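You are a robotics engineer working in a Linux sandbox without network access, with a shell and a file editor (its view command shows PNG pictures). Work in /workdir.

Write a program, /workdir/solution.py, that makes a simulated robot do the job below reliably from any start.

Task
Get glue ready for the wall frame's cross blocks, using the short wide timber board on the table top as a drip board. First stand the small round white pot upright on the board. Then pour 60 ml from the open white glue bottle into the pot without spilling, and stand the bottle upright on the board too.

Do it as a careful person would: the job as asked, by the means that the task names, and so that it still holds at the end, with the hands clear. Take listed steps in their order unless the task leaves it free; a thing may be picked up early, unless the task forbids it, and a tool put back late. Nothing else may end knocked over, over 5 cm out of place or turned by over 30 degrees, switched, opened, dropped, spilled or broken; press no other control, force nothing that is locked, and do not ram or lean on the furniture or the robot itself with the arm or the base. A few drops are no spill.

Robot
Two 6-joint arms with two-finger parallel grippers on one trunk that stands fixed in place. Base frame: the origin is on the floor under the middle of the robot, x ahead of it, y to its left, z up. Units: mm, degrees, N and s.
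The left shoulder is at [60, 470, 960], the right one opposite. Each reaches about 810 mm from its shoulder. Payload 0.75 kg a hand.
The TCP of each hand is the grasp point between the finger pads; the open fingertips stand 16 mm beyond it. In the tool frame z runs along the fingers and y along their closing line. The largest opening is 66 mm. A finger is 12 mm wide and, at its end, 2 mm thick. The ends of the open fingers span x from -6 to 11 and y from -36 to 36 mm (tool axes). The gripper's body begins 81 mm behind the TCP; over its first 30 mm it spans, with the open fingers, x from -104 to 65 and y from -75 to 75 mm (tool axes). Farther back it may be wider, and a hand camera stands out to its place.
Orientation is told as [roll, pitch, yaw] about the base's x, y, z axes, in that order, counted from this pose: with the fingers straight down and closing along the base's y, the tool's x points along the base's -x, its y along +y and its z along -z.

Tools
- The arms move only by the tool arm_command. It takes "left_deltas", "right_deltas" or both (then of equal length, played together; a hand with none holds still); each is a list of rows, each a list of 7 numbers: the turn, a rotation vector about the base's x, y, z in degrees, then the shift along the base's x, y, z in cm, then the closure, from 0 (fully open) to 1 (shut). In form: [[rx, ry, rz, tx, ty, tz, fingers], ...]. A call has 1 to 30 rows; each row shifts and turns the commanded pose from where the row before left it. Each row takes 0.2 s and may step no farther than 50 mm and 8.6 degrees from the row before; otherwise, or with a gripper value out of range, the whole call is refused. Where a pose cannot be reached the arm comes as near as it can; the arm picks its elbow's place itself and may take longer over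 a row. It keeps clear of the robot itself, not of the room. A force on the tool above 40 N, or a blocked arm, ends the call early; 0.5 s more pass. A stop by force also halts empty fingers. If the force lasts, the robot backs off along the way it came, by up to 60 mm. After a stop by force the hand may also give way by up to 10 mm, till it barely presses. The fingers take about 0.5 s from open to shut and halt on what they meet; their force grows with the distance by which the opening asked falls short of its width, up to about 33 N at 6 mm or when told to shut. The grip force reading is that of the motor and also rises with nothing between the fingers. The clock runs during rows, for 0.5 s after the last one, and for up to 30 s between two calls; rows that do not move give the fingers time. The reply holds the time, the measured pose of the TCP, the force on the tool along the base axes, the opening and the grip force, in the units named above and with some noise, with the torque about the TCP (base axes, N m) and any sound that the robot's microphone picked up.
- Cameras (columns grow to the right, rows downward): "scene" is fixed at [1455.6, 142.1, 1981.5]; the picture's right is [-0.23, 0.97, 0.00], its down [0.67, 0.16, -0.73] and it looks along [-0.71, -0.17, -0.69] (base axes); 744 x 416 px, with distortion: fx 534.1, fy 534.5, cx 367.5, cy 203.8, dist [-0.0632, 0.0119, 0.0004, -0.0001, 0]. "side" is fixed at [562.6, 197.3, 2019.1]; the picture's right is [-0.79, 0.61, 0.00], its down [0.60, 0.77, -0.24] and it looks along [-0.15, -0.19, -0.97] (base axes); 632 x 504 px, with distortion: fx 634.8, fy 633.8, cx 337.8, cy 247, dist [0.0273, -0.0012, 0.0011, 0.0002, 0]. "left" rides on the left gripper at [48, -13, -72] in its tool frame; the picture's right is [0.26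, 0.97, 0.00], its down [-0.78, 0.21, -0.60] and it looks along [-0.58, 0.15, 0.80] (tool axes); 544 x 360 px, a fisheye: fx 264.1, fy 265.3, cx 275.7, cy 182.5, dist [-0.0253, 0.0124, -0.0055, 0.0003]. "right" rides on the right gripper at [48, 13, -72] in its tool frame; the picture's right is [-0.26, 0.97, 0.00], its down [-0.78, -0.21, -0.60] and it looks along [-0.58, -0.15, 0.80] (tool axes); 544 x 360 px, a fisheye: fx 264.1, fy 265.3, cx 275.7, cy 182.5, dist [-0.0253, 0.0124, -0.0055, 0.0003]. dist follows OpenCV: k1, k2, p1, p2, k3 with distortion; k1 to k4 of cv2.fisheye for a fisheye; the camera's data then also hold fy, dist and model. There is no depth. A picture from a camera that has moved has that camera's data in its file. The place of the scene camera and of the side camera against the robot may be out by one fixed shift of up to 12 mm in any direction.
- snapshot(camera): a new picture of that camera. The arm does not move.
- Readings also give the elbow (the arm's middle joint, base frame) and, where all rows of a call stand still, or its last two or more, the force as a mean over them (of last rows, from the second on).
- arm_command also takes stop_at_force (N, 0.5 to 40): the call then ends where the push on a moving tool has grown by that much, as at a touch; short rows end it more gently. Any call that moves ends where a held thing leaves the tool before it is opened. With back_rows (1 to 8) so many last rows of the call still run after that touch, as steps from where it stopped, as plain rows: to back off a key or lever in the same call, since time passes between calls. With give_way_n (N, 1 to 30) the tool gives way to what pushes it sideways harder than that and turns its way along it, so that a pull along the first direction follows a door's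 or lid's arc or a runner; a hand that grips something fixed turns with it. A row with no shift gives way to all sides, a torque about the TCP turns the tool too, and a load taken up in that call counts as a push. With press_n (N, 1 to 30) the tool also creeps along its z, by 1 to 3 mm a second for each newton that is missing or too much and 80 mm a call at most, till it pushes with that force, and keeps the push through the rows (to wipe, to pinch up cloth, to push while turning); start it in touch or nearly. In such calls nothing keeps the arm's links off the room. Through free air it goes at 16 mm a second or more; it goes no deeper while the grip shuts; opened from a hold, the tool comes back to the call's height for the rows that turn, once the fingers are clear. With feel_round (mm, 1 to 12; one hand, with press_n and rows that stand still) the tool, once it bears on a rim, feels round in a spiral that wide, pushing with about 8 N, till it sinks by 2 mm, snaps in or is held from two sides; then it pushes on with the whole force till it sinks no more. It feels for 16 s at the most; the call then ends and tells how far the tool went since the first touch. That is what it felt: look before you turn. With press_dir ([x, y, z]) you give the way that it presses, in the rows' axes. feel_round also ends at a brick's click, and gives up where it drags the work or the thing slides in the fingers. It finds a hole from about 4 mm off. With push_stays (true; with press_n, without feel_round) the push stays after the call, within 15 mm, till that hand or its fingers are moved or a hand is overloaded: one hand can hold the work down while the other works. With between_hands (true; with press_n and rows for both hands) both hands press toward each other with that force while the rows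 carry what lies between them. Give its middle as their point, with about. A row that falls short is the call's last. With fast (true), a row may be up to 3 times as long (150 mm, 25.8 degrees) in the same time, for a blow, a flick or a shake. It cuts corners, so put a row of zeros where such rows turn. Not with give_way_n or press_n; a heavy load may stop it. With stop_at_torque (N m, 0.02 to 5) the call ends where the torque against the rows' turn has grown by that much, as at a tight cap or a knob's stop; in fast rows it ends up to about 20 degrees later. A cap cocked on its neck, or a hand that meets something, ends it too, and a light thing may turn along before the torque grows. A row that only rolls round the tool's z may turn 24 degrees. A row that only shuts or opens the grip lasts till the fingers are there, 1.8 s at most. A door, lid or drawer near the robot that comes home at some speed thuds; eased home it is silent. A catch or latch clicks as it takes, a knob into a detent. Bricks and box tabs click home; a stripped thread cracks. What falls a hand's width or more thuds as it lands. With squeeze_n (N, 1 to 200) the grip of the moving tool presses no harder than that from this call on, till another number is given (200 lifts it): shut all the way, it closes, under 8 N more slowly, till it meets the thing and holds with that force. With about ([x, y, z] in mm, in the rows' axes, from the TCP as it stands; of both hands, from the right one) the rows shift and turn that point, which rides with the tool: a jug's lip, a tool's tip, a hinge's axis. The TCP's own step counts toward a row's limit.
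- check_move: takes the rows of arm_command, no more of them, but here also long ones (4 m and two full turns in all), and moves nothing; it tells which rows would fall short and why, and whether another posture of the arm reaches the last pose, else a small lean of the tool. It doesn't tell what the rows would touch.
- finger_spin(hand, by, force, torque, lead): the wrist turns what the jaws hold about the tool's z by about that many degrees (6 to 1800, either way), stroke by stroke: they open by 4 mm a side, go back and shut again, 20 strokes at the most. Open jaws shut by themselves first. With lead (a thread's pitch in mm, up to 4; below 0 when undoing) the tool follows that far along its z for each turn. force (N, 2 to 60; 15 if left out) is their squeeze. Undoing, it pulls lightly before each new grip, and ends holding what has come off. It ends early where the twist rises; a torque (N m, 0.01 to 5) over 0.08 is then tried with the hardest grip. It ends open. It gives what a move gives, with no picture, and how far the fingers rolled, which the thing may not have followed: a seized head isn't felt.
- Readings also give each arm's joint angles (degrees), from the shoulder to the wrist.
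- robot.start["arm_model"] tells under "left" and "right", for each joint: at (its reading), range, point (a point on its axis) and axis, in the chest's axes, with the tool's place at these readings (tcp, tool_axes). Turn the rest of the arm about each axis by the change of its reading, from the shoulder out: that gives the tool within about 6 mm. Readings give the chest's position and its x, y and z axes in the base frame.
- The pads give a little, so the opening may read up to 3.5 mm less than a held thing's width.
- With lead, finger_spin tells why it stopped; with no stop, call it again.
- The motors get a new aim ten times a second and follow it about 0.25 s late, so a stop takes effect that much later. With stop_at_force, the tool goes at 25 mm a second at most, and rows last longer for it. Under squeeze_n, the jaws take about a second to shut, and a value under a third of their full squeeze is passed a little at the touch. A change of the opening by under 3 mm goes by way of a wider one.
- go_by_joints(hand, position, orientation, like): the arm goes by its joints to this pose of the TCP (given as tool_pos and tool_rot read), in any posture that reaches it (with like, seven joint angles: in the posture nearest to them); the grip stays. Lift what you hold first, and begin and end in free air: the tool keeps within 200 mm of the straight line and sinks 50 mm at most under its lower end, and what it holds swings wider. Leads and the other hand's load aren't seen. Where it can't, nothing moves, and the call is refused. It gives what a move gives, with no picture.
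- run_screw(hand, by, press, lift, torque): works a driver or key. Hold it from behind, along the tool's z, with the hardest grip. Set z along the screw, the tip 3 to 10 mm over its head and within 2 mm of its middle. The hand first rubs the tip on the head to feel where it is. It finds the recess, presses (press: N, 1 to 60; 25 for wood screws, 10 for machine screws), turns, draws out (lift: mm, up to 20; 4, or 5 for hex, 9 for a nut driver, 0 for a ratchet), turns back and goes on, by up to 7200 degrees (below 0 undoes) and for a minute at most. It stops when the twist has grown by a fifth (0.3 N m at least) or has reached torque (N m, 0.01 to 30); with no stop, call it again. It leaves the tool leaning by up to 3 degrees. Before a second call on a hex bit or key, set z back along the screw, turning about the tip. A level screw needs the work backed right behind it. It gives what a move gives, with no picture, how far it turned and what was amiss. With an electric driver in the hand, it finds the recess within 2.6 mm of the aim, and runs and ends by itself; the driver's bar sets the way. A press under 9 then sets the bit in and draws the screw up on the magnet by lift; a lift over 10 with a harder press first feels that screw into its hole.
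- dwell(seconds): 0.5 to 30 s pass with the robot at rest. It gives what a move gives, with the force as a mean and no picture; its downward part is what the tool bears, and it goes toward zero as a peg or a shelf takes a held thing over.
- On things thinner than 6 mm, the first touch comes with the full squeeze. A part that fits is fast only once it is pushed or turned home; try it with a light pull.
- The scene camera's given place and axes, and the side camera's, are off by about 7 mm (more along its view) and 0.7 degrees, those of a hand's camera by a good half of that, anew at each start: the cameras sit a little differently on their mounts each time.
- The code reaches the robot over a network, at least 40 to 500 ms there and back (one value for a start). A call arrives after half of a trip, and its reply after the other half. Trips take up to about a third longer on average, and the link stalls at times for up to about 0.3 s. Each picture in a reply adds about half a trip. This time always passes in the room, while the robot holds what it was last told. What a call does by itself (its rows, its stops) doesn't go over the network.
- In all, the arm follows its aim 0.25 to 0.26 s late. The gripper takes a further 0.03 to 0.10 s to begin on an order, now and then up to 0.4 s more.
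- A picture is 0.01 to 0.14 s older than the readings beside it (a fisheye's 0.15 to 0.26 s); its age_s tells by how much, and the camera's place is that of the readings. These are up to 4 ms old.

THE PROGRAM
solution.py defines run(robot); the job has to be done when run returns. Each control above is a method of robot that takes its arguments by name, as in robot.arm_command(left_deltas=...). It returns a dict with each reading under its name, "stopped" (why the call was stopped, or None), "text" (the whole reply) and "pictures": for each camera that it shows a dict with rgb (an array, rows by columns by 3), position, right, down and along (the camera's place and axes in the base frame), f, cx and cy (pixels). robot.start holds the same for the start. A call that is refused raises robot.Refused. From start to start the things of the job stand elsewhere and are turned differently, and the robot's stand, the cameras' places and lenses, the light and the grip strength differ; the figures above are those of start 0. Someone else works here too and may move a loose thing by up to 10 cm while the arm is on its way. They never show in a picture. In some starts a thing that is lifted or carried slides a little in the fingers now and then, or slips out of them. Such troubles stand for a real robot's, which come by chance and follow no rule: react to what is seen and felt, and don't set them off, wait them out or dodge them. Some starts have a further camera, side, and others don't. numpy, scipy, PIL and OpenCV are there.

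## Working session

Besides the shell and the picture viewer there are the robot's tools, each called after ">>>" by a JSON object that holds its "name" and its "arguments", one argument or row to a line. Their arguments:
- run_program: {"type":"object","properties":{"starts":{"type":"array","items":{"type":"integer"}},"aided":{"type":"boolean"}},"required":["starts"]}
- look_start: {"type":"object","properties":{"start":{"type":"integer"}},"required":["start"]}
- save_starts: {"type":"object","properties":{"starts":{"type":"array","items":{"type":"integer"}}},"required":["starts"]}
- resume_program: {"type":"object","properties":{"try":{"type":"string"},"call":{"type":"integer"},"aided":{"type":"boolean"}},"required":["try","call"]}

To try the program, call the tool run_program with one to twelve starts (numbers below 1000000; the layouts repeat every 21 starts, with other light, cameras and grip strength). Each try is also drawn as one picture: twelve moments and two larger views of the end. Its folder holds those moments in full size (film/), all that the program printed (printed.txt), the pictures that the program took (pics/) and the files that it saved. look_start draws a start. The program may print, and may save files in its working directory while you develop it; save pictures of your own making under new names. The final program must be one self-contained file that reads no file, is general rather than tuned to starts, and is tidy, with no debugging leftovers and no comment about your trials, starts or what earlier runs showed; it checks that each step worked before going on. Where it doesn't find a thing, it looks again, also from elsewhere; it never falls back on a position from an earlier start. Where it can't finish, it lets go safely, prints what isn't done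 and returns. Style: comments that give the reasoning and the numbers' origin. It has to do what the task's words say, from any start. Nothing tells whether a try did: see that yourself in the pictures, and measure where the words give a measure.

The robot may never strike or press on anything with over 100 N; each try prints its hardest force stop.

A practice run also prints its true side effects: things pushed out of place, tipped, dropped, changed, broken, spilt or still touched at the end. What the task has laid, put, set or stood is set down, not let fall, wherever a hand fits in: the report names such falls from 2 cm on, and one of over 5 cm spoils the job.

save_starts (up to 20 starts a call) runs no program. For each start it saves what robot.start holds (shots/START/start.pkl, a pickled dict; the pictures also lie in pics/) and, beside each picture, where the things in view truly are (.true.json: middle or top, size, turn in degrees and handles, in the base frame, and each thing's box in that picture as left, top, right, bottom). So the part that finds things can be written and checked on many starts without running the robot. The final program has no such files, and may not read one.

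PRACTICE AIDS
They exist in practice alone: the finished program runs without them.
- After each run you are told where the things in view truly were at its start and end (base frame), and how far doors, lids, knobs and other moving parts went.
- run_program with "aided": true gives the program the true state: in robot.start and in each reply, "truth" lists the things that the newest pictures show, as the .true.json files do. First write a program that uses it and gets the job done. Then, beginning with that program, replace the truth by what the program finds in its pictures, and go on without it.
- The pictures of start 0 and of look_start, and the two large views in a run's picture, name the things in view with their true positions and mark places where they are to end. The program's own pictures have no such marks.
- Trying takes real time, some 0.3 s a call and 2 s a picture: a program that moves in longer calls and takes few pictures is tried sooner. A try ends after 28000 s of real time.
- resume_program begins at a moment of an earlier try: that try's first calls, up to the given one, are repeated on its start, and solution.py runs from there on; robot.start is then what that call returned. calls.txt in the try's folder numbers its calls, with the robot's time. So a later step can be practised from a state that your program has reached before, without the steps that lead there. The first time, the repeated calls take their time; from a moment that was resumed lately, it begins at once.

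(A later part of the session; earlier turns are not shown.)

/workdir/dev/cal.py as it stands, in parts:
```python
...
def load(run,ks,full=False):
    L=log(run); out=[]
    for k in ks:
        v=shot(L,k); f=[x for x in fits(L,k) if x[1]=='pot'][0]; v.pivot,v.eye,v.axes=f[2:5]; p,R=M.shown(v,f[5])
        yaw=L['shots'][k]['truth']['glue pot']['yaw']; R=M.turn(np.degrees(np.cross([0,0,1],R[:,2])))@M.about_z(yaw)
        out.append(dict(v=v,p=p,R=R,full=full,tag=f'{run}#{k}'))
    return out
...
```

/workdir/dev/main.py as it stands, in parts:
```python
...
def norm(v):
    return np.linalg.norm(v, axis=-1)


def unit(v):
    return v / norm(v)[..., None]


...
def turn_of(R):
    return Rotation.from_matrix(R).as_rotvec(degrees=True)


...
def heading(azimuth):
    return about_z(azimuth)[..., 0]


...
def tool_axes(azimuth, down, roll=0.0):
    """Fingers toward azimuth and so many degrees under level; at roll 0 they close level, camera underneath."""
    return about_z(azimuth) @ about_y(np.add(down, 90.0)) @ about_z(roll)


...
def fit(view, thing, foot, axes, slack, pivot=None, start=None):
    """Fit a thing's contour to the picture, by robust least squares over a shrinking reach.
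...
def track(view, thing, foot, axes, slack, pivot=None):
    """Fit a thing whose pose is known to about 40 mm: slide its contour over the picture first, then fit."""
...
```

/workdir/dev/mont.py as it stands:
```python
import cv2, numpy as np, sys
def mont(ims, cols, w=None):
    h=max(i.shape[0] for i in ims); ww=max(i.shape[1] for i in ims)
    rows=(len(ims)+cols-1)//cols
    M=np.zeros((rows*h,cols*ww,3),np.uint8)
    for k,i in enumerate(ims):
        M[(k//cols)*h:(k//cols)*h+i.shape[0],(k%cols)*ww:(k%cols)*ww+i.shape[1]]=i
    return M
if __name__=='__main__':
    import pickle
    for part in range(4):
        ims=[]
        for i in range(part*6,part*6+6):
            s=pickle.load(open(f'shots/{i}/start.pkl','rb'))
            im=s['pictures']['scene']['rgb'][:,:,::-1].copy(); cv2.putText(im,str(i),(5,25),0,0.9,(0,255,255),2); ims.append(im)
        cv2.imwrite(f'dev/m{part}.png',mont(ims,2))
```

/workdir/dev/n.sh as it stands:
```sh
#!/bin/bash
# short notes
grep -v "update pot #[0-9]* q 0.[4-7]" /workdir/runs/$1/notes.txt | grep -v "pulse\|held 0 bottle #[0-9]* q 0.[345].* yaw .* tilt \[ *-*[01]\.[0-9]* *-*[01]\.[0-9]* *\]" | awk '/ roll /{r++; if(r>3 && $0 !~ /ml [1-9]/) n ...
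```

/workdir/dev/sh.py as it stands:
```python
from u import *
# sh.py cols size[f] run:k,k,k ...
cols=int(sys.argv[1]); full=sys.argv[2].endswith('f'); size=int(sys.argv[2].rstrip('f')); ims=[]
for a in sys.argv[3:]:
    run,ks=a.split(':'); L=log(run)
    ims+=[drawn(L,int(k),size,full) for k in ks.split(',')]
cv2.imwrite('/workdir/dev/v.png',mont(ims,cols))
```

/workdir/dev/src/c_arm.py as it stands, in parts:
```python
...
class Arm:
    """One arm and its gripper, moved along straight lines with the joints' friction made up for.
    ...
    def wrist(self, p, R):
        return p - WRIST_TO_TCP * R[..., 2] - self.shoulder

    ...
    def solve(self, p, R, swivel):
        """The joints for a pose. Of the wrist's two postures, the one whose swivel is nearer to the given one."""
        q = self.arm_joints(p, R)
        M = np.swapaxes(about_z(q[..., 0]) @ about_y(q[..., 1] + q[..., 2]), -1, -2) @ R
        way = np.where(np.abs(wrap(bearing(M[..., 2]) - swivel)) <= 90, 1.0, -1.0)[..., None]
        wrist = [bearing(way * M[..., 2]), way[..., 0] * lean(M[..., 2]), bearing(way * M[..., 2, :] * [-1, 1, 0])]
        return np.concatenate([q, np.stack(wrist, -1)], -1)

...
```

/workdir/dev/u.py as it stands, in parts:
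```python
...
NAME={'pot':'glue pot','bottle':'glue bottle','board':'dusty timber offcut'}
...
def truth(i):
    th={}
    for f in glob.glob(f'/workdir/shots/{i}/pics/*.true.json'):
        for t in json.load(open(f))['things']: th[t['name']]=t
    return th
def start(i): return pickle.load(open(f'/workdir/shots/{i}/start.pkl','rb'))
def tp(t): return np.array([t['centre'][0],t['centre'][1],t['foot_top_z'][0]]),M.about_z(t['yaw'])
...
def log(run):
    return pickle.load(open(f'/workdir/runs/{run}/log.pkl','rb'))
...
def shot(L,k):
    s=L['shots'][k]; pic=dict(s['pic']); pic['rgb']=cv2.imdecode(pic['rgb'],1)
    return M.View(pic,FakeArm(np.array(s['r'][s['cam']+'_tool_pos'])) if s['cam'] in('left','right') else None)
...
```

```bash
cd /workdir; dev/n.sh 022_start15 200 | grep -v " own "
```

```text
[2] located board [ 9.3 -0.3  0. ] [0.45, 0.16, 0.44, 0.2]
[2] located pot [ 9.3 -1.3  0. ] [0.41, 0.43]
[2] located bottle [7.1 2.5 0. ] [0.24, 0.41]
[20] inspect [0.57, 0.56, 0.56, 0.55] board #6 q 0.47 err [-10.6   0.1 -18.8] yaw -1.69 tilt [-1.7  1.8]
[20] aim [-0.9 28.6 -5.6]
[24] inspect [0.61, 0.61, 0.61, 0.61, 0.17] board #7 q 0.48 err [ 8.7 -2.1 -3.3] yaw -1.82 tilt [-2.4  1.7]
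[24] aim [1.8 1.  4.5]
[35] inspect [0.63, 0.63] pot #8 q 0.47 err [  9.9 -29.6  23. ] yaw  tilt [ 7.  -4.9]
[35] aim [47.2 15.5 -5.9]
[38] inspect [0.59, 0.59] pot #9 q 0.46 err [11.1 -9.5  4.1] yaw  tilt [ 6.3 -5. ]
[38] aim [ 7.8  8.9 -3.8]
[38] plan pot 55 -1 3.47
[50] update pot #10 q 0.32 err [-38.3 -25.5   1.2] yaw  tilt [ 7.  -2.3]
[54] confirm pot #11 q 0.41 err [-15.5 -17.3  10.5] yaw  tilt [ 8.4 -1.9]
[54] TROUBLE the pot is not where it was
[72] located board [ 9.3 -0.3  0. ] [0.65, 0.65, 0.14, 0.65, 0.65, 0.31]
[72] located pot [10.2 -0.6  0. ] [0.43, 0.43]
[72] located bottle [7.2 2.3 0. ] [0.36, 0.36, 0.62, 0.62]
[88] inspect [0.56, 0.56, 0.56] board #14 q 0.46 err [ -8.3  -1.  -17.8] yaw -1.94 tilt [-1.4  2.3]
[88] aim [-11.6  30.6   1.8]
[93] inspect [0.6, 0.6, 0.6, 0.6, 0.16] board #15 q 0.48 err [ 5.1 -0.4 -4.9] yaw -1.73 tilt [-2.4  1.6]
[93] aim [3.2 4.8 3.5]
[104] inspect [0.64, 0.64] pot #16 q 0.48 err [  8.5 -33.8  20.5] yaw  tilt [ 7.7 -3.8]
[104] aim [31.7 12.5 -9.3]
[106] inspect [0.55, 0.55] pot #17 q 0.44 err [ 11.8 -13.1   4.1] yaw  tilt [ 7.1 -3.9]
[106] aim [ 1.1 11.3 -0.4]
[106] plan pot 55 1 3.72
[120] confirm pot #19 q 0.36 err [ 8.7 -4.9  0.6] yaw  tilt [9.1 1.2]
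[124] width 5.1
[126] set_down [-31.7 304.3  14.6] lean 9.07 4 slant 5.0 error [11.   8.1 -2.2] margin 55.0 stretch 557.37
[132] update board #22 q 0.46 err [10.   0.6  0.3] yaw -1.79 tilt [-0.1  0. ]
[132] held 0 pot #22 q 0.41 err [15.4  0.7 17.1] yaw  tilt [-6.5 -4.9]
[132] set_down [ -4.6  -5.  -21.5] lean 9.9 14 slant 0.0 error [14.9 18.5 12.5] margin 55.0 stretch 559.43
[134] update board #23 q 0.47 err [10.2  0.8  0. ] yaw -1.76 tilt [-0.   0.1]
[134] held 0 pot #23 q 0.47 err [12.4  6.1 14.5] yaw  tilt [-1.6  0.4]
[134] set_down [ 4.4 -1.1  1.7] lean 1.65 5 slant 0.0 error [12.3 20.4  8.7] margin 55.0 stretch 557.72
[138] touch at 13.26 [-0.   0.4  0.5  0.3  1.   0.5]
[144] update board #24 q 0.48 err [10.5  1.1  0. ] yaw -1.79 tilt [-0.  0.]
[144] on board pot #24 q 0.38 err [14.2 -1.4  8.9] yaw  tilt [ 1. -0.]
[144] STANDS pot spare 21.99 true margin 57.01
[149] inspect [0.33, 0.33, 0.32] bottle #25 q 0.29 err [  4.7 -18.6 -10.1] yaw 2.35 tilt [0.4 3.8]
[149] aim [-13.   30.8  12.3]
[161] inspect [0.35, 0.35, 0.35] bottle #26 q 0.3 err [6.  7.4 0.6] yaw -0.01 tilt [0.  3.8]
[161] aim [ 4.5  0.3 -3.2]
[161] plan bottle [ 12.2 -11.    5. ]
[181] update bottle #27 q 0.38 err [17.4  1.6  8. ] yaw 0.86 tilt [-1.9 -4.1]
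[186] update bottle #28 q 0.41 err [4.3 1.3 3.6] yaw 2.63 tilt [-2.2 -3.1]
[190] width 40.4
[204] inspect [0.77, 0.77] pot #31 q 0.54 err [ 24.8 -39.   18.9] yaw  tilt [7.6 1.9]
[204] aim [ 17.8  14.1 -17. ]
[208] inspect [0.75, 0.75] pot #32 q 0.53 err [ 22.6 -17.7   2.2] yaw  tilt [7.9 1.4]
[208] aim [2.2 7.1 1.4]
[219] held 0 bottle #34 q 0.36 err [55.4 53.3 12.4] yaw -0.15 tilt [-3.1 -1.2]
[219] roll 62.0 tilt 59.56 63 mouth [ 10.2 -12.7   0. ] error [  8.2 -19.3  -4.7] str 597.74 ml 0.0
[224] held 0 bottle #36 q 0.38 err [65.9 66.7  5.9] yaw -3.06 tilt [ -0.1 -11.2]
[224] roll 62.0 tilt 64.78 62 mouth [ 0.4 18.6  0. ] error [ 16.7  -1.9 -10.6] str 576.76 ml 0.0
[228] roll 62.0 tilt 66.23 63 mouth [-2.2 -0.1  0. ] error [ 15.3  -2.1 -14. ] str 587.64 ml 0.0
[232] held 0 bottle #40 q 0.44 err [74.1 67.1 13.3] yaw -5.23 tilt [-3.  -1.4]
[250] roll 87.85 tilt 82.24 89 mouth [-0.8 -1.   0. ] error [ 10.3 -10.9 -20.9] str 587.42 ml 18.78
[254] held 0 bottle #49 q 0.33 err [71.6 61.7 -2. ] yaw -4.98 tilt [ 2.  -1.3]
[254] ML 40.19 depth 87.99 mouth [-0.7 -1.1  0. ]
[262] held 0 bottle #50 q 0.35 err [73.3 63.5  3.1] yaw -5.55 tilt [ 0.3 -2.3]
[262] ML 40.23 depth 87.43 mouth [0.5 0.6 0. ]
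[271] ML 55.88 depth 89.33 mouth [0.6 2.  0. ]
[279] ML 62.28 depth 88.88 mouth [0.7 2.4 0. ]
[290] inspect [0.47, 0.47, 0.47] board #54 q 0.44 err [  7.5 -11.9  -2.9] yaw -8.07 tilt [ 6.4 -3.5]
[290] aim [23.2  3.4 18. ]
[294] inspect [0.39, 0.38] board #55 q 0.41 err [22.1 -5.8 -1.3] yaw -8.5 tilt [ 7.  -2.9]
[294] aim [-1.7  6.9  4.5]
[294] on board pot #55 q 0.42 err [ 20.9 -24.4  25.1] yaw  tilt [1.7 1.1]
[294] held 0 bottle #55 q 0.4 err [ 43.9 -20.   28.9] yaw -7.42 tilt [3.4 9.5]
[294] set_down [-126.6  -74.9  -67.6] lean 4.08 1 slant 0.0 error [ 24.7 -19.9  25.3] margin 45.0 stretch 507.04
[305] miss left [-1.3 -1.1 -6.9] [ 0.9  0.1 -0.2]
[305] update board #56 q 0.41 err [10.5  0.5  0.2] yaw -8.52 tilt [ 0.1 -0. ]
[305] held 0 bottle #56 q 0.39 err [25.6 -4.  31.1] yaw -8.22 tilt [ 2.9 -0.3]
[305] set_down [ 12.9 -21.5  -3. ] lean 2.03 3 slant 0.0 error [ 9.9 -3.4 21.4] margin 45.0 stretch 529.13
[307] update board #57 q 0.43 err [10.6 -0.1  0.2] yaw -8.51 tilt [ 0. -0.]
[307] held 0 bottle #57 q 0.4 err [24.5 -2.4 27. ] yaw -4.61 tilt [0.9 2.3]
[307] set_down [ 5.5 -1.2  0.8] lean 2.22 1 slant 0.0 error [ 7.9 -3.5 18.4] margin 45.0 stretch 530.21
[315] miss left [ -0.1  -0.9 -10. ] [ 0.9  0.5 -0.1]
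[318] touch at 18.91 [ 0.3  0.6  0.3  0.3  0.  -0.3]
[326] update board #58 q 0.39 err [29.5 -9.7  0.4] yaw -8.38 tilt [0. 0.]
[326] on board bottle #58 q 0.44 err [30.1 -3.5 25.3] yaw -9.01 tilt [1.4 2.1]
[326] STANDS bottle spare -34.23 true margin 26.28
[326] TROUBLE the bottle stands over the board's edge
[344] located board [ 9.3 -0.7  0. ] [0.51, 0.51, 0.4, 0.4]
[344] located pot [8.  0.2 0. ] [0.34, 0.54]
[344] located bottle [7.8 1.8 0. ] [0.23, 0.36, 0.59]
[359] inspect [0.35, 0.35] board #61 q 0.41 err [ 16.  -10.2   1.5] yaw -7.46 tilt [ 7.2 -2.3]
[359] aim [38.2  3.8 21.4]
[364] inspect [0.37, 0.35] board #62 q 0.43 err [ 12.5 -21.8   9.6] yaw -7.95 tilt [ 8.4 -2.8]
[364] aim [ 14.2  14.8 -12.7]
[364] on board pot #62 q 0.43 err [ 20.6 -10.5  13.8] yaw  tilt [0.2 1.8]
[364] STANDS pot spare 16.84 true margin 56.46
[369] inspect [0.45, 0.45, 0.41] board #63 q 0.41 err [23.1  8.9 -8.4] yaw -6.94 tilt [ 7.4 -2.5]
[369] aim [31.  -5.8 43.3]
[374] inspect [0.39, 0.39, 0.15] board #64 q 0.39 err [ 8.8 -2.1 -0.8] yaw -9.22 tilt [ 5.8 -3.7]
[374] aim [-0.3  6.7 -2.1]
[374] on board bottle #64 q 0.43 err [14.9  3.6 21.6] yaw -6.33 tilt [2. 3.]
[374] STANDS bottle spare -33.59 true margin 26.28
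[383] inspect [0.29, 0.29] bottle #65 q 0.36 err [ -0.7 -17.3 -11. ] yaw 5.55 tilt [2.8 3.4]
[383] aim [ 0.6 36.1 42.5]
[399] inspect [0.47, 0.47] bottle #66 q 0.37 err [ 3.2 16.6 -3.1] yaw 4.99 tilt [2.7 3.3]
[399] aim [-0.4 -5.4 -4.6]
[399] plan bottle [  7. -34.  10.]
[424] update bottle #67 q 0.43 err [14.9  7.8  4.9] yaw 5.23 tilt [-2.  -1.7]
[427] update bottle #68 q 0.41 err [0.9 4.2 0.6] yaw 5.77 tilt [-1.7 -1.1]
[432] width 41.1
[436] inspect [0.45, 0.44, 0.41] board #72 q 0.42 err [ 7.8  1.  -1.4] yaw -7.35 tilt [ 7.2 -3. ]
[436] aim [ 34.5 -15.5  27.6]
[440] inspect [0.39, 0.25, 0.16] board #73 q 0.39 err [10.5 -1.7  0.7] yaw -9.5 tilt [ 5.6 -3.9]
[440] aim [ 1.2  9.2 -2.3]
[440] on board pot #73 q 0.45 err [  8.9 -19.2  23.7] yaw  tilt [2.7 2.6]
[440] held 0 bottle #73 q 0.43 err [ 8.5  4.3 32.3] yaw -0.81 tilt [2.1 3.5]
[440] set_down [  9.6  -7.5 -29.1] lean 3.57 0 slant 0.0 error [-4.7 -0.8 32.4] margin 37.5 stretch 509.11
[450] miss left [ -2.2  -1.1 -10.9] [ 0.9  1.  -0.7]
[450] update board #74 q 0.39 err [ 8.8 -1.1 -0. ] yaw -9.42 tilt [ 0. -0.]
[450] held 0 bottle #74 q 0.41 err [11.1  1.8 29.9] yaw -4.55 tilt [2.7 3. ]
[450] set_down [ 1.5 -4.3 -2.2] lean 2.71 1 slant 0.0 error [-5.6 -0.9 23.4] margin 37.5 stretch 507.88
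[458] TROUBLE the left hand has run into something
[469] located board [ 8.9 -0.5  0. ] [0.5, 0.5, 0.43, 0.43]
[469] located pot [8.8 0.3 0. ] [0.58, 0.57, 0.79, 0.79]
[479] inspect [0.36, 0.34] board #77 q 0.39 err [11.2 -2.9 -1.3] yaw -8.13 tilt [ 6.3 -3. ]
[479] aim [39.9  5.7 24.1]
[483] inspect [0.37, 0.37, 0.37, 0.28] board #78 q 0.41 err [ 14.8 -12.    2.1] yaw -8.52 tilt [ 6.7 -2.5]
[483] aim [ 3.2 14.7 -7.2]
[483] on board pot #78 q 0.44 err [ 22.8 -26.5  23.2] yaw  tilt [1.7 1.5]
[483] STANDS pot spare 11.36 true margin 56.98
[487] inspect [0.43, 0.26] board #80 q 0.44 err [ 17.5 -20.5  10.1] yaw -6.21 tilt [ 9.6 -2. ]
[487] aim [44.4  0.3 17.7]
[491] inspect [0.39, 0.38, 0.37] board #81 q 0.41 err [ 6.7 -3.6  3.2] yaw -7.47 tilt [ 9.1 -2.6]
[491] aim [ 1.2  4.  -3.1]
[491] on board pot #81 q 0.43 err [19.  -5.7 12.3] yaw  tilt [-0.3  1.7]
[491] held 0 bottle #81 q 0.35 err [ 7.5 18.  12.9] yaw -6.99 tilt [-5.4 -4.3]
[491] set_down [  5.4 -19.4 -22.6] lean 2.62 4 slant 0.0 error [ 2.1  8.8 25.4] margin 40.0 stretch 525.05
[497] update board #82 q 0.4 err [ 8.7 -1.4 -0.1] yaw -7.3 tilt [0. 0.]
[497] held 0 bottle #82 q 0.46 err [14.7  7.9 12.1] yaw -3.16 tilt [-0.5 -2.3]
[497] set_down [ 0.4  5.9 13. ] lean 2.47 4 slant 0.0 error [-1.2  3.8 11. ] margin 40.0 stretch 529.62
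[501] touch at 9.45 [-0.3  0.7 -0.1 -1.8 -0.3  1.2]
[506] update board #83 q 0.39 err [ 8.6 -1.1 -0.2] yaw -7.31 tilt [0. 0.]
[506] on board bottle #83 q 0.41 err [20.2 11.7  9.5] yaw -4.24 tilt [-0.8  1.7]
[506] STANDS bottle spare 12.68 true margin 38.39
[522] located board [ 9.3 -0.7  0. ] [0.45, 0.45, 0.41, 0.41]
[522] located pot [8.9 0.2 0. ] [0.55, 0.55, 0.79, 0.79]
[522] located bottle [7.8 1.1 0. ] [0.25, 0.41, 0.4, 0.64, 0.63]
```

```bash
cd /workdir; dev/n.sh 022_start1 200 | grep -v " own " | head -90
```

```text
[2] located board [ 5.  -6.7  0. ] [0.39, 0.45]
[2] located pot [ 5.3 -7.8  0. ] [0.34, 0.36]
[2] located bottle [ 2.9 -7.1  0. ] [0.16, 0.3]
[20] inspect [0.7, 0.7, 0.7, 0.7, 0.17] board #6 q 0.54 err [-17.4  -6.8 -16.7] yaw -1.4 tilt [ 1.9 -3.2]
[20] aim [-12.9  -3.3  -9.3]
[32] inspect [0.57, 0.57] pot #7 q 0.47 err [ -1.2  24.3 -12.4] yaw  tilt [-1.6  1.3]
[32] aim [-11.4 -29.7  10.5]
[38] inspect [0.6, 0.6] pot #8 q 0.48 err [ 3.8 -1.6 -2.5] yaw  tilt [-1.3  1.1]
[38] aim [-3.7 -1.1  1.1]
[38] plan pot 55 -1 16.61
[55] confirm pot #10 q 0.36 err [ 2.8 -0.2 -0.1] yaw  tilt [-2.   2.8]
[59] width 5.2
[63] set_down [-38.  261.3   1.5] lean 2.99 4 slant 10.0 error [-8.2 -3.3  9.5] margin 70.0 stretch 559.93
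[67] update board #13 q 0.53 err [ 5.9 -5.5 -0.2] yaw -1.32 tilt [-0. -0.]
[67] held 0 pot #13 q 0.6 err [ 9.7 -3.2 18.2] yaw  tilt [ 6.9 -6.9]
[67] set_down [-23.1   0.2 -15.7] lean 19.85 21 slant 10.0 error [10.3 -6.6 20.2] margin 70.0 stretch 574.51
[70] update board #14 q 0.54 err [ 5.9 -5.5 -0.2] yaw -1.31 tilt [-0. -0.]
[70] held 0 pot #14 q 0.62 err [10.8 -2.1 11.8] yaw  tilt [1.4 0.5]
[70] set_down [ 0.5 -3.6  3.1] lean 10.29 11 slant 10.0 error [10.2 -3.7 16.5] margin 70.0 stretch 575.24
[76] touch at 3.57 [ 0.   0.4  1.4 -0.2 -0.5 -0.8]
[82] update board #15 q 0.54 err [ 5.8 -5.8 -0.2] yaw -1.32 tilt [-0.  0.]
[82] on board pot #15 q 0.54 err [ 8.3 -6.6  8.4] yaw  tilt [0.8 0.4]
[82] STANDS pot spare 31.44 true margin 68.04
[86] inspect [0.54, 0.54, 0.53] bottle #16 q 0.43 err [ -6.6 -14.9 -13.5] yaw -3.33 tilt [ 4.1 -1. ]
[86] aim [-24.1   0.1  -0.7]
[104] inspect [0.51, 0.51] bottle #17 q 0.4 err [  3.3  -3.8 -13.2] yaw -3.57 tilt [-0.5 -2. ]
[104] aim [ 2.5  7.7 17.3]
[104] plan bottle [  3.  -97.6  15. ]
[133] update bottle #18 q 0.45 err [-3.7 -6.5 -4. ] yaw -5.2 tilt [ 3.4 -1.6]
[136] update bottle #19 q 0.37 err [ 3.4 -6.9 -0. ] yaw -3.82 tilt [ 2.9 -2.1]
[141] width 44.4
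[144] TROUBLE the bottle slipped out of the fingers
[169] located board [ 5.  -6.7  0. ] [0.38, 0.38, 0.62, 0.62]
[169] located pot [ 5.1 -7.3  0. ] [0.83, 0.83, 0.83, 0.82]
[169] located bottle [ 4.5 -7.7  0. ] [0.15, 0.32]
[184] inspect [0.49, 0.48, 0.47] board #23 q 0.49 err [ -6.9  17.6 -21.3] yaw 4.02 tilt [0.5 1. ]
[184] aim [-19.1 -28.9  21.5]
[188] inspect [0.41, 0.41] board #24 q 0.51 err [-6.9 -0.7 -3.1] yaw 2.99 tilt [ 0.3 -1.1]
[188] aim [ 0.4 -4.2  3. ]
[188] on board pot #24 q 0.52 err [ 9.4 -3.9 11.5] yaw  tilt [-1.1  1.1]
[188] STANDS pot spare 29.77 true margin 67.94
[198] inspect [0.56, 0.55, 0.55] bottle #25 q 0.45 err [ -7.4 -14.4 -13.5] yaw -4.2 tilt [ 4.1 -1. ]
[198] aim [-26.7  -3.8  -4.4]
[218] inspect [0.55, 0.55, 0.54, 0.54, 0.49] bottle #26 q 0.43 err [ 5.6 -7.7  0.2] yaw -3.64 tilt [ 4.2 -0.9]
[218] aim [-5.6 -1.7  0.1]
[218] plan bottle [  2.  259.4  15. ]
[239] TROUBLE the left arm cannot reach the place
[251] located board [ 5.  -6.7  0. ] [0.38, 0.38, 0.62, 0.62]
[251] located pot [ 5.1 -7.3  0. ] [0.83, 0.82, 0.82, 0.82]
[251] located bottle [ 0.8 -5.6  0. ] [0.21, 0.21, 0.47, 0.47]
[269] inspect [0.45, 0.45, 0.44] board #29 q 0.49 err [ -9.5  19.8 -21.9] yaw 3.68 tilt [0.3 0.5]
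[269] aim [-10.9 -30.   21.2]
[274] inspect [0.42, 0.42] board #30 q 0.51 err [-4.6  0.2 -2.4] yaw 3.23 tilt [ 0.5 -0.8]
[274] aim [ 3.2 -4.4  2.1]
[274] on board pot #30 q 0.52 err [ 6.2 -1.2 11.5] yaw  tilt [-1.1  0.7]
[274] STANDS pot spare 29.78 true margin 67.94
[285] inspect [0.56, 0.55, 0.55, 0.55, 0.54] bottle #31 q 0.44 err [ -7.1 -14.4 -13.5] yaw -3.34 tilt [ 4.1 -1.1]
[285] aim [-23.   -7.5  -0.1]
[310] inspect [0.56, 0.56, 0.56, 0.5] bottle #32 q 0.44 err [ 1.6 -5.2  1. ] yaw -3.62 tilt [ 4.2 -1.1]
[310] aim [-2.6  0.9 -0.2]
[310] plan bottle [  2.1 259.4  15. ]
[330] TROUBLE the left arm cannot reach the place
[343] located board [ 6.1 -5.6  0. ] [0.38, 0.37, 0.37, 0.62, 0.62]
[343] located pot [ 5.1 -7.3  0. ] [0.83, 0.83, 0.82, 0.82]
[343] located bottle [ 2.7 -6.6  0. ] [0.22, 0.21, 0.48, 0.48]
[360] inspect [0.44, 0.43, 0.43] board #35 q 0.48 err [ -7.   18.3 -20.8] yaw 4.03 tilt [0.2 1. ]
[360] aim [-14.1 -25.4  16.5]
[365] inspect [0.41, 0.41] board #36 q 0.51 err [-4.7 -0.4 -3.3] yaw 3.23 tilt [ 0.3 -0.8]
[365] aim [ 2.2 -3.   2.1]
[365] on board pot #36 q 0.53 err [ 8.4 -2.8 10.8] yaw  tilt [-1.   0.6]
[365] STANDS pot spare 29.62 true margin 67.94
[375] inspect [0.57, 0.57, 0.56, 0.55] bottle #37 q 0.45 err [ -7.4 -14.6 -13.6] yaw -4.06 tilt [ 4.1 -1.1]
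[375] aim [-22.1  -4.   -0. ]
[375] plan bottle [  2.1 258.9  15. ]
[398] TROUBLE the left arm cannot reach the place
[410] located board [ 5.  -6.7  0. ] [0.38, 0.38, 0.63, 0.62]
[410] located pot [ 5.1 -7.3  0. ] [0.83, 0.82, 0.83, 0.83]
[410] located bottle [ 2.8 -6.8  0. ] [0.21, 0.2, 0.48, 0.48]
[427] inspect [0.45, 0.44, 0.44] board #40 q 0.49 err [ -9.9  19.4 -21.1] yaw 3.76 tilt [0.3 0.5]
[427] aim [-11.9 -27.5  18.8]
[432] inspect [0.4, 0.4] board #41 q 0.5 err [-2.1 -0.  -3.6] yaw 3.43 tilt [ 0.5 -0.5]
[432] aim [ 1.6 -1.1  3.3]
[432] on board pot #41 q 0.52 err [ 4.8 -0.8 10.9] yaw  tilt [-1.1  0.5]
[432] STANDS pot spare 29.48 true margin 67.94
[442] inspect [0.56, 0.55, 0.55] bottle #42 q 0.45 err [ -7.7 -13.  -12.9] yaw -3.9 tilt [ 4.  -1.1]
[442] aim [-21.9  -3.3  -4.4]
[442] plan bottle [   1.9 -100.9   15. ]
[461] TROUBLE the left arm cannot reach the place
[473] located board [ 5.  -6.8  0. ] [0.38, 0.38, 0.62, 0.62]
[473] located pot [ 5.1 -7.3  0. ] [0.83, 0.83, 0.83, 0.82]
```

```bash
cd /workdir/dev; python3 sh.py 2 640f 022_start15:10,54,55,58,62,81
```

```text
(no output)
```

View /workdir/dev/v.png

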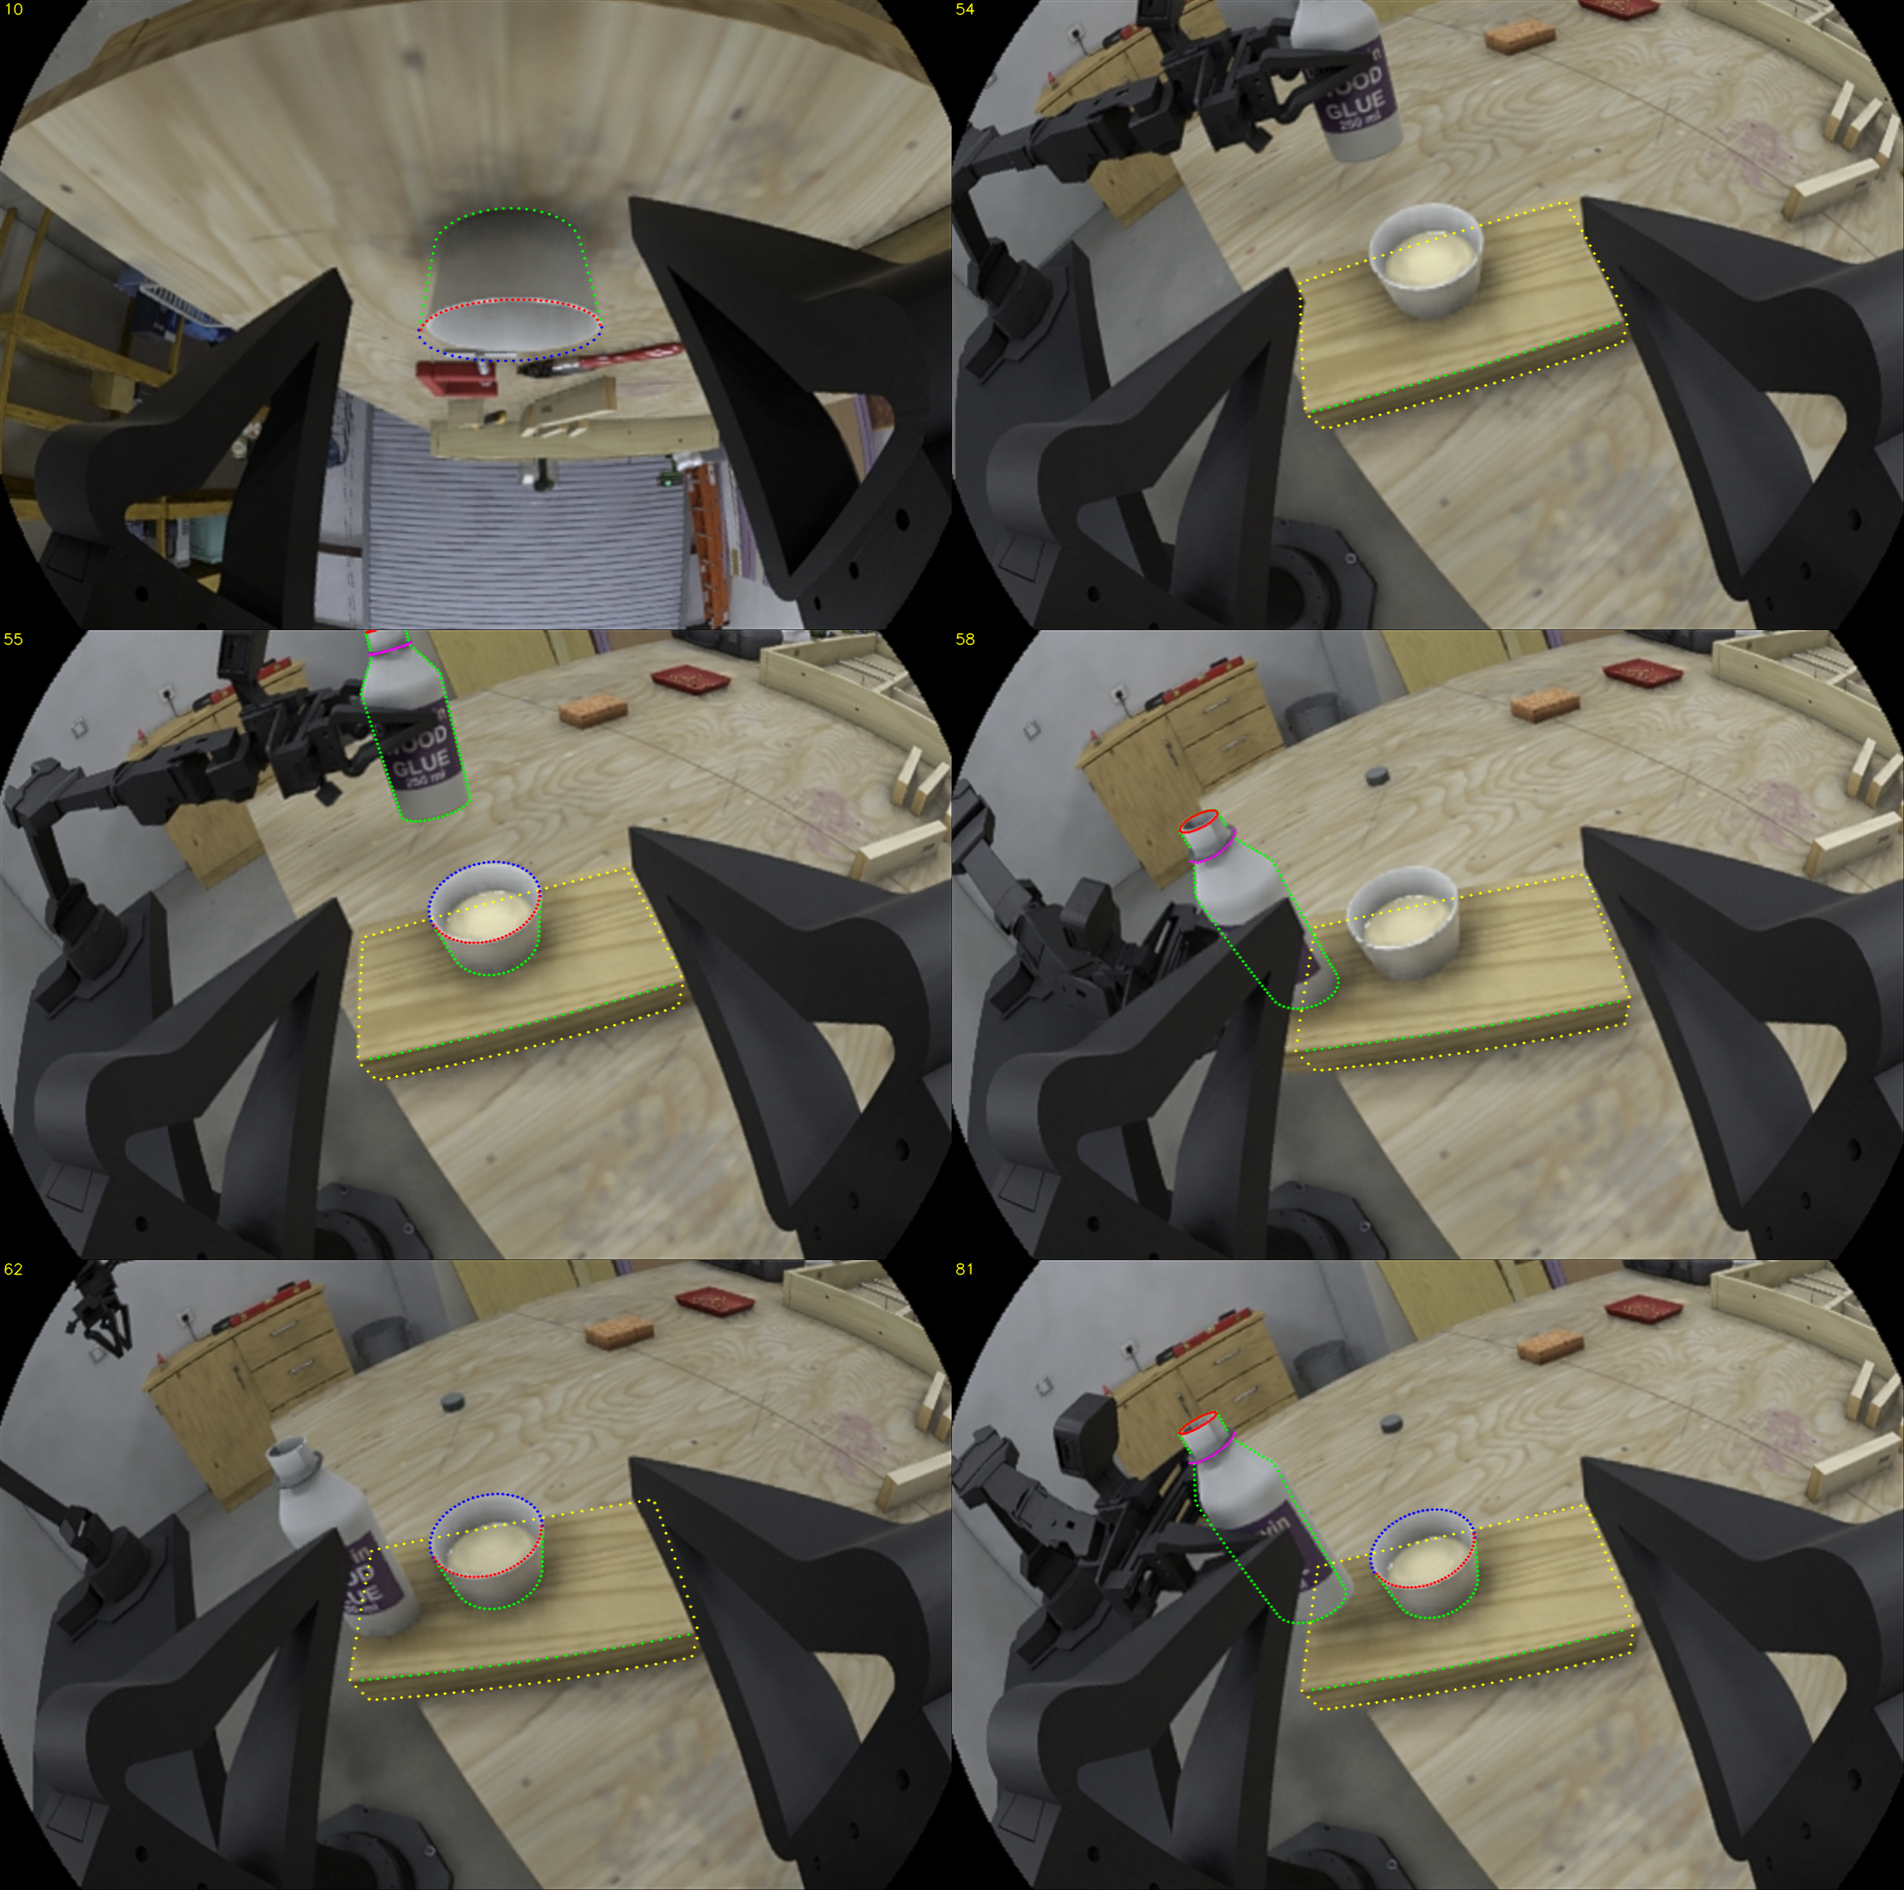

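```bash
cd /workdir/dev; cat tr.py; python3 tr.py ../runs/022_start15 294 326 | cut -c1-200; python3 tr.py ../runs/022_start1 218 246 | cut -c1-200; python3 - <<'E'
from u import *
L=log('022_start15')
for k in range(53,62): print(k,L['shots'][k]['r']['time'],L['shots'][k]['truth'][NAME['board']])
v=shot(L,10); s=L['shots'][10]; p,R=tp(s['truth']['glue pot'])
for d in (-42,-28,-14,0,14):
    pp=p+[9,-1,0]; ray=M.unit(pp-v.eye)
    f=M.fit(v,M.POT,pp,R,(15,15,10,4,4,6),None,np.append([-12,-7,2]+d*ray,[8,0,0])); print(d,f.quality,f.foot-p,M.turn_of(f.tilt))
f=M.track(v,M.POT,pp,R,(15,15,10,4,4,6)); print(f.quality,f.foot-p)
E
```

```text
from u import *
L=pickle.load(open(sys.argv[1]+'/log.pkl','rb')); t0=float(sys.argv[2]); t1=float(sys.argv[3])
for e in L['trace']:
    if e[0]=='play' and t0<=e[6]['time']<=t1:
        s=e[1]; r=e[6]
        print(r['time'],s[0],'p',np.round(r[s+'_tool_pos']),'q',e[3],'lag',e[4]-e[3],'band',e[5],'F',np.round(r[s+'_contact_force']),r['stopped'] or '')
294.1 r p [ 517. -300. 1174.] q [ 2.2  8.1 95.1 93.5 49.9 78.3] lag [-0.3  0.4 -0.4  0.4  0.8 -0.1] band [ 0.1  1.   0.7  1.   1.  -1. ] F [1. 2. 6.] 
300.3 l p [ 495.  -63. 1044.] q [ -57.8   47.9   66.   130.8   33.8 -134.9] lag [-0.1 -2.4  0.   0.4  0.5 -0.1] band [-1.   0.1  1.   1.   1.  -0.2] F [ 10. -14.  -2.] 
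301.5 l p [ 494.  -62. 1043.] q [ -57.8   47.8   66.3  131.4   34.  -134.9] lag [-0.2 -0.8  0.  -0.1  0.6  0.6] band [-1.   1.   1.  -0.4  1.   1. ] F [ 1. -3.  4.] 
302.7 l p [ 495.  -61. 1041.] q [ -57.8   47.9   66.4  130.6   34.3 -134.4] lag [-0.2 -0.2  0.   0.   0.3  0.4] band [-1.   1.   0.9 -0.1  0.2  0.4] F [-3.  6.  5.] 
303.9 l p [ 494.  -62. 1041.] q [ -57.8   47.9   66.4  131.1   34.1 -134.3] lag [-0.2  0.4 -0.2  0.2 -0.2 -0.4] band [-1.   1.   0.5  0.4 -1.  -1. ] F [-7. 10.  7.] 
305.0 l p [ 496.  -62. 1041.] q [ -57.7   48.1   66.1  130.5   34.  -134.6] lag [-0.3  0.8 -0.2  0.1 -0.2 -0.4] band [-1.   1.   0.4  0.1 -0.9 -1. ] F [-9. 14.  9.] 
307.4 l p [ 510.  -80. 1040.] q [ -57.5   52.9   58.   128.6   32.5 -133.6] lag [ 0.1  0.8 -0.7 -0.1 -0.3  0.1] band [ 1.   1.  -0.6 -0.6 -1.   0.3] F [-11.  15.   7.] 
310.0 l p [ 510.  -80. 1040.] q [ -57.4   53.3   58.3  131.4   33.8 -136.7] lag [ 0.   1.3  0.4 -0.4  0.1  0.3] band [ 0.5  1.   1.  -1.   0.3  1. ] F [ 0. -0. 15.] 
311.4 l p [ 510.  -80. 1040.] q [ -57.5   53.3   58.3  131.5   34.  -136.7] lag [-0.3  1.9  0.8 -1.3 -0.8  1.1] band [-1.  1.  1. -1. -1.  1.] F [ 3. -4. 17.] 
312.7 l p [ 510.  -80. 1040.] q [ -57.5   53.3   58.3  131.    33.9 -136.1] lag [-0.3  2.5  1.2 -1.7 -1.1  1.2] band [-1.  1.  1. -1. -1.  1.] F [ 7. -9. 21.] 
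314.1 l p [ 510.  -80. 1039.] q [ -57.5   53.2   58.3  130.6   33.7 -135.7] lag [-0.3  3.2  1.5 -1.8 -1.3  0.9] band [-1.   1.   1.  -1.  -1.   0.2] F [  7. -12.  24.] 
315.4 l p [ 510.  -79. 1038.] q [ -57.5   53.2   58.5  130.4   33.6 -135.8] lag [-0.3  3.8  1.7 -1.6 -1.3  0.3] band [-1.   1.   1.  -0.5 -1.  -1. ] F [ 7. -9. 28.] 
316.3 l p [ 509.  -80. 1034.] q [ -57.6   53.3   58.5  129.5   33.  -134.8] lag [-0.3  4.   1.2 -1.5 -1.2  0.8] band [-0.7  1.   0.1 -0.1 -0.7  0.3] F [-0.  3. 26.] 
317.3 l p [ 509.  -80. 1034.] q [ -57.6   53.4   58.6  130.2   33.7 -135.7] lag [ 0.   4.4  1.6 -0.9 -0.9  0.3] band [ 1.   1.   0.9  1.   0.3 -1. ] F [ 5. -7. 30.] 
318.2 l p [ 509.  -81. 1033.] q [ -57.5   53.5   58.6  130.7   33.3 -136. ] lag [ 0.1  4.6  1.6 -1.2 -1.2  0.5] band [ 1.   1.   0.8  0.2 -0.5 -0.4] F [-4.  4. 29.] 
319.2 l p [ 509.  -81. 1031.] q [ -57.5   53.6   58.6  130.2   33.2 -135.6] lag [-0.2  4.   1.2 -1.  -1.1  0.4] band [-1.   0.4  0.   0.8 -0.4 -0.8] F [-10.  17.  25.] 
320.5 l p [508. -83. 962.] q [ -57.6   58.1   59.6  129.    31.9 -135.1] lag [-0.1 -0.5  0.2  0.2  0.2 -0.1] band [-0.3 -1.  -1.   1.   1.  -1. ] F [ 0. -1.  4.] 
322.8 l p [444. -40. 957.] q [ -61.4   46.7   82.1  134.    40.4 -143.1] lag [-0.3 -1.5  0.6  0.   0.5 -0.6] band [-1.  -1.  -0.3  0.3  1.  -1. ] F [  9. -13.   0.] 
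324.2 l p [444. -39. 957.] q [ -61.6   46.5   82.2  133.2   40.6 -143.8] lag [-0.2 -2.3 -0.5  0.1  0.6 -0.4] band [-0.5 -1.  -1.   0.6  1.  -0.4] F [ 2. -3. -7.] 
325.6 l p [445. -41. 967.] q [ -61.6   46.2   81.5  133.5   40.9 -143.2] lag [ 0.1 -2.7 -0.6  0.5  0.5 -0.3] band [ 1.  -1.  -1.   1.   0.5 -0.2] F [-1.  2. -9.] 
238.7 l p [ 456.  306. 1171.] q [  -6.1   -3.6   94.   -53.1   49.  -111.8] lag [ 0.1 -1.3 -1.4 -0.2  1.  -0.2] band [ 1.  -0.3 -1.   0.4  1.   0.1] F [ 1. -0. -8.] 
245.1 l p [ 300.  470. 1173.] q [ -0.   -7.3  75.8  -0.  111.7  -0. ] lag [-0.1 -0.1 -0.5 -0.   0.2  0.1] band [-0.8  0.7  0.8  1.  -1.   1. ] F [ -9.   2. -13.] 
53 286.2 {'name': 'dusty timber offcut', 'centre': [595.0, -114.0, 919.0], 'size': [270.0, 140.0, 38.0], 'yaw': 155.0, 'tilt': 0, 'foot_top_z': [900.0, 938.0]}
54 289.8 {'name': 'dusty timber offcut', 'centre': [595.0, -114.0, 919.0], 'size': [270.0, 140.0, 38.0], 'yaw': 155.0, 'tilt': 0, 'foot_top_z': [900.0, 938.0]}
55 294.1 {'name': 'dusty timber offcut', 'centre': [595.0, -114.0, 919.0], 'size': [270.0, 140.0, 38.0], 'yaw': 155.0, 'tilt': 0, 'foot_top_z': [900.0, 938.0]}
56 305.0 {'name': 'dusty timber offcut', 'centre': [595.0, -114.0, 919.0], 'size': [270.0, 140.0, 38.0], 'yaw': 155.0, 'tilt': 0, 'foot_top_z': [900.0, 938.0]}
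57 307.4 {'name': 'dusty timber offcut', 'centre': [595.0, -114.0, 919.0], 'size': [270.0, 140.0, 38.0], 'yaw': 155.0, 'tilt': 0, 'foot_top_z': [900.0, 938.0]}
58 325.6 {'name': 'dusty timber offcut', 'centre': [567.0, -106.0, 919.0], 'size': [270.0, 140.0, 38.0], 'yaw': 149.0, 'tilt': 0, 'foot_top_z': [900.0, 938.0]}
59 343.5 {'name': 'dusty timber offcut', 'centre': [567.0, -106.0, 919.0], 'size': [270.0, 140.0, 38.0], 'yaw': 149.0, 'tilt': 0, 'foot_top_z': [900.0, 938.0]}
60 343.5 {'name': 'dusty timber offcut', 'centre': [567.0, -106.0, 919.0], 'size': [270.0, 140.0, 38.0], 'yaw': 149.0, 'tilt': 0, 'foot_top_z': [900.0, 938.0]}
61 359.3 {'name': 'dusty timber offcut', 'centre': [567.0, -106.0, 919.0], 'size': [270.0, 140.0, 38.0], 'yaw': 149.0, 'tilt': 0, 'foot_top_z': [900.0, 938.0]}
-42 0.07146452969253003 [ 8.4 -4.1  5.4] [ 0.3 -0.9  0. ]
-28 0.06229379319219896 [ 9.9  0.7 -1.1] [ 0.7 -0.3  0. ]
-14 0.06628319617549999 [ 8.7  2.  -3.4] [-0.2 -1.2  0. ]
0 0.07170397827786114 [ 3.4 -0.5 -2.4] [ 2.4 -0.4  0. ]
14 0.07484198903069736 [-1.9 -0.1 -1.1] [ 2.9 -0.4  0. ]
0.4241692379924493 [-28.  -25.2   1.5]
```

```bash
cd /workdir/dev; python3 - <<'E'
from u import *
import io
for run,ks in (('022_start15',(8,9,10,11,18,19)),('021_start15',(7,8,9))):
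    L=log(run)
    for k in ks:
        s=L['shots'][k]; v=shot(L,k); p,R=tp(s['truth']['glue pot']); f=M.track(v,M.POT,p+[0,-10,0],R,(15,15,10,4,4,6))
        print(run,k,p,s['r']['right_tool_pos'],s['r']['right_tool_rot'],'q %.2f'%f.quality,f.foot-p,M.turn_of(f.tilt))
for run in glob.glob('/workdir/runs/02[012]_*'):
    L=pickle.load(open(run+'/log.pkl','rb')); prev=None; out=[]
    for e in L['trace']:
        if e[0]=='sink':
            if prev is not None and prev-e[1]>3.5: last=e[2]
            prev=e[1]
        elif e[0]=='note' and e[2][0]=='touch at':
            try: out.append(last)
            except NameError: pass
            prev=None
    print(run[-12:],*out)
# reach in start 1
class Rb: pass
rb=Rb(); rb.start=start(1); A=M.Arm(rb,'left'); th=truth(1); bo=tp(th['glue bottle'])
for az in (-97.6,259.4):
    R=M.tool_axes(az,15.); p=bo[0]+[5,-7,0]+96*M.UP-110*M.heading(az)
    for pp in (p*M.FLAT+M.CRUISE_Z*M.UP,p,p+110*M.heading(az)): print(A.solve(pp,R,70.),M.norm(A.wrist(pp,R)))
E
```

```text
022_start15 8 [ 523. -407.  900.] [438.9, -488.6, 1118.8] [-1.1, 63.8, -153.6] q 0.47 [  9.7 -29.   23.2] [ 6.7 -5.   0. ]
022_start15 9 [ 523. -407.  900.] [436.6, -511.7, 1141.6] [-13.8, 70.9, -168.5] q 0.45 [ 10.1 -34.4  24.8] [ 6.4 -5.7  0. ]
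022_start15 10 [ 621. -395.  900.] [463.2, -414.5, 980.2] [-0.5, -34.3, 4.0] q 0.42 [-28.1 -25.2   1.5] [8.7 0.2 0. ]
022_start15 11 [ 621. -395.  900.] [592.4, -459.9, 975.2] [17.5, -35.8, -6.6] q 0.41 [  9.1 -21.6  11.8] [ 8.3 -1.9  0. ]
022_start15 18 [ 621. -395.  900.] [561.4, -407.6, 984.9] [-0.1, -34.8, 3.9] q 0.42 [ -1.2 -17.    2.1] [ 8.9 -0.   0. ]
022_start15 19 [ 621. -395.  900.] [623.5, -370.0, 977.7] [2.9, -35.5, 2.0] q 0.36 [ -2.7 -12.8   2.5] [8.9 0.7 0. ]
021_start15 7 [ 523. -407.  900.] [430.1, -474.8, 1089.4] [-2.9, 63.7, -150.3] q 0.48 [ 12.  -34.8  22.9] [ 6.9 -4.6  0. ]
021_start15 8 [ 523. -407.  900.] [461.8, -419.5, 978.9] [0.0, -34.2, 3.6] q 0.42 [ -2.7 -15.3   2. ] [8.8 0.1 0. ]
021_start15 9 [ 523. -407.  900.] [527.8, -459.7, 978.8] [19.2, -33.6, -7.2] q 0.35 [  8.8 -16.2  12.4] [ 8.3 -1.9  0. ]
s/022_start3 [ 0.1 -0.4  0.4 -0.1 -0.5  0.1] [ 0.1 -0.4  0.4 -0.1 -0.5  0.1]
s/020_start9 [ 0.1 -0.4  0.4 -0.1 -0.5  0.1] [ 0.1 -3.9  0.2 -2.5  0.5  2.1]
/021_start18 [-0.2 -0.4  0.2  0.4 -0.2 -0.7] [-0.2 -0.4  0.2  0.4 -0.2 -0.7]
/021_start19 [-0.2 -0.4  0.2  0.4 -0.2 -0.7] [-0.1 -0.2  0.1  0.4  0.1 -0.4]
/020_start15 [-0.1 -0.2  0.1  0.4  0.1 -0.4] [ 0.1 -0.6 -0.2  0.8  0.5 -0.3]
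/021_start15 [ 0.1 -0.6 -0.2  0.8  0.5 -0.3] [ 0.2 -0.6  0.   0.9  0.3 -0.5]
/022_start15 [ 0.2 -0.6  0.   0.9  0.3 -0.5] [ 0.2 -0.6  0.   0.9  0.3 -0.5] [ 0.2 -0.6  0.   0.9  0.3 -0.5]
s/022_start1 [ 0.2 -0.2 -0.7 -0.3  0.2  0.5] [ 0.2 -0.5  0.1  0.3 -0.3 -0.3]
/021_start12 [ 0.1 -0.7  0.3  0.2 -0.1 -0.1] [-0.3 -0.2  0.   0.1  0.7 -0.1]
/022_start19 [-0.3 -0.2  0.   0.1  0.7 -0.1] [-0.2 -0.3 -0.2  0.  -0.2  0. ]
s/020_start2 [ 0.  -2.2 -0.4  0.7 -0.  -0.4] [ 0.  -0.2 -0.1  0.9 -0.  -0.9]
s/021_start7 [-0.1 -1.1  0.4 -0.3 -0.3  0. ] [-0.  -1.1 -0.6 -0.3  0.   0.2]
/021_start20 [-0.  -1.1 -0.6 -0.3  0.   0.2] [ 0.1 -0.6 -0.   1.  -0.7 -0.9]
s/021_start3 [ 0.2 -0.4  0.1 -0.1 -0.3  0.1]
s/020_start6 [ 0.2 -0.4  0.1 -0.1 -0.3  0.1] [ 0.2 -0.4  0.1 -0.1 -0.3  0.1]
/020_start13 [-0.  -0.1 -0.2 -0.5 -0.5 -0.1] [ 0.1 -1.3 -0.1  0.7 -0.2 -0.7]
/020_start14 [ 0.1 -1.3 -0.1  0.7 -0.2 -0.7] [-0.1 -0.6 -0.3  1.   0.3 -0.9]
s/021_start4 [-0.1 -0.6 -0.3  1.   0.3 -0.9] [-0.1 -1.2  0.8  1.5 -0.7 -1.3]
[   4.9   45.4   35.6  103.3 -104.3  -95.7] 576.6393554661679
[  4.9  50.   61.2 108.6 -95.8 -66.2] 521.2772206161537
[ -7.5  47.7  65.5 103.9 -84.2 -67.5] 509.33302500113405
[   4.5   50.9   25.8  101.8 -107.7  -99.5] 590.4194442253843
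[  4.5  53.2  55.3 109.2 -99.  -67.9] 536.4812341361776
[ -7.5  49.6  62.  105.1 -87.3 -68.4] 519.2951540009595
```

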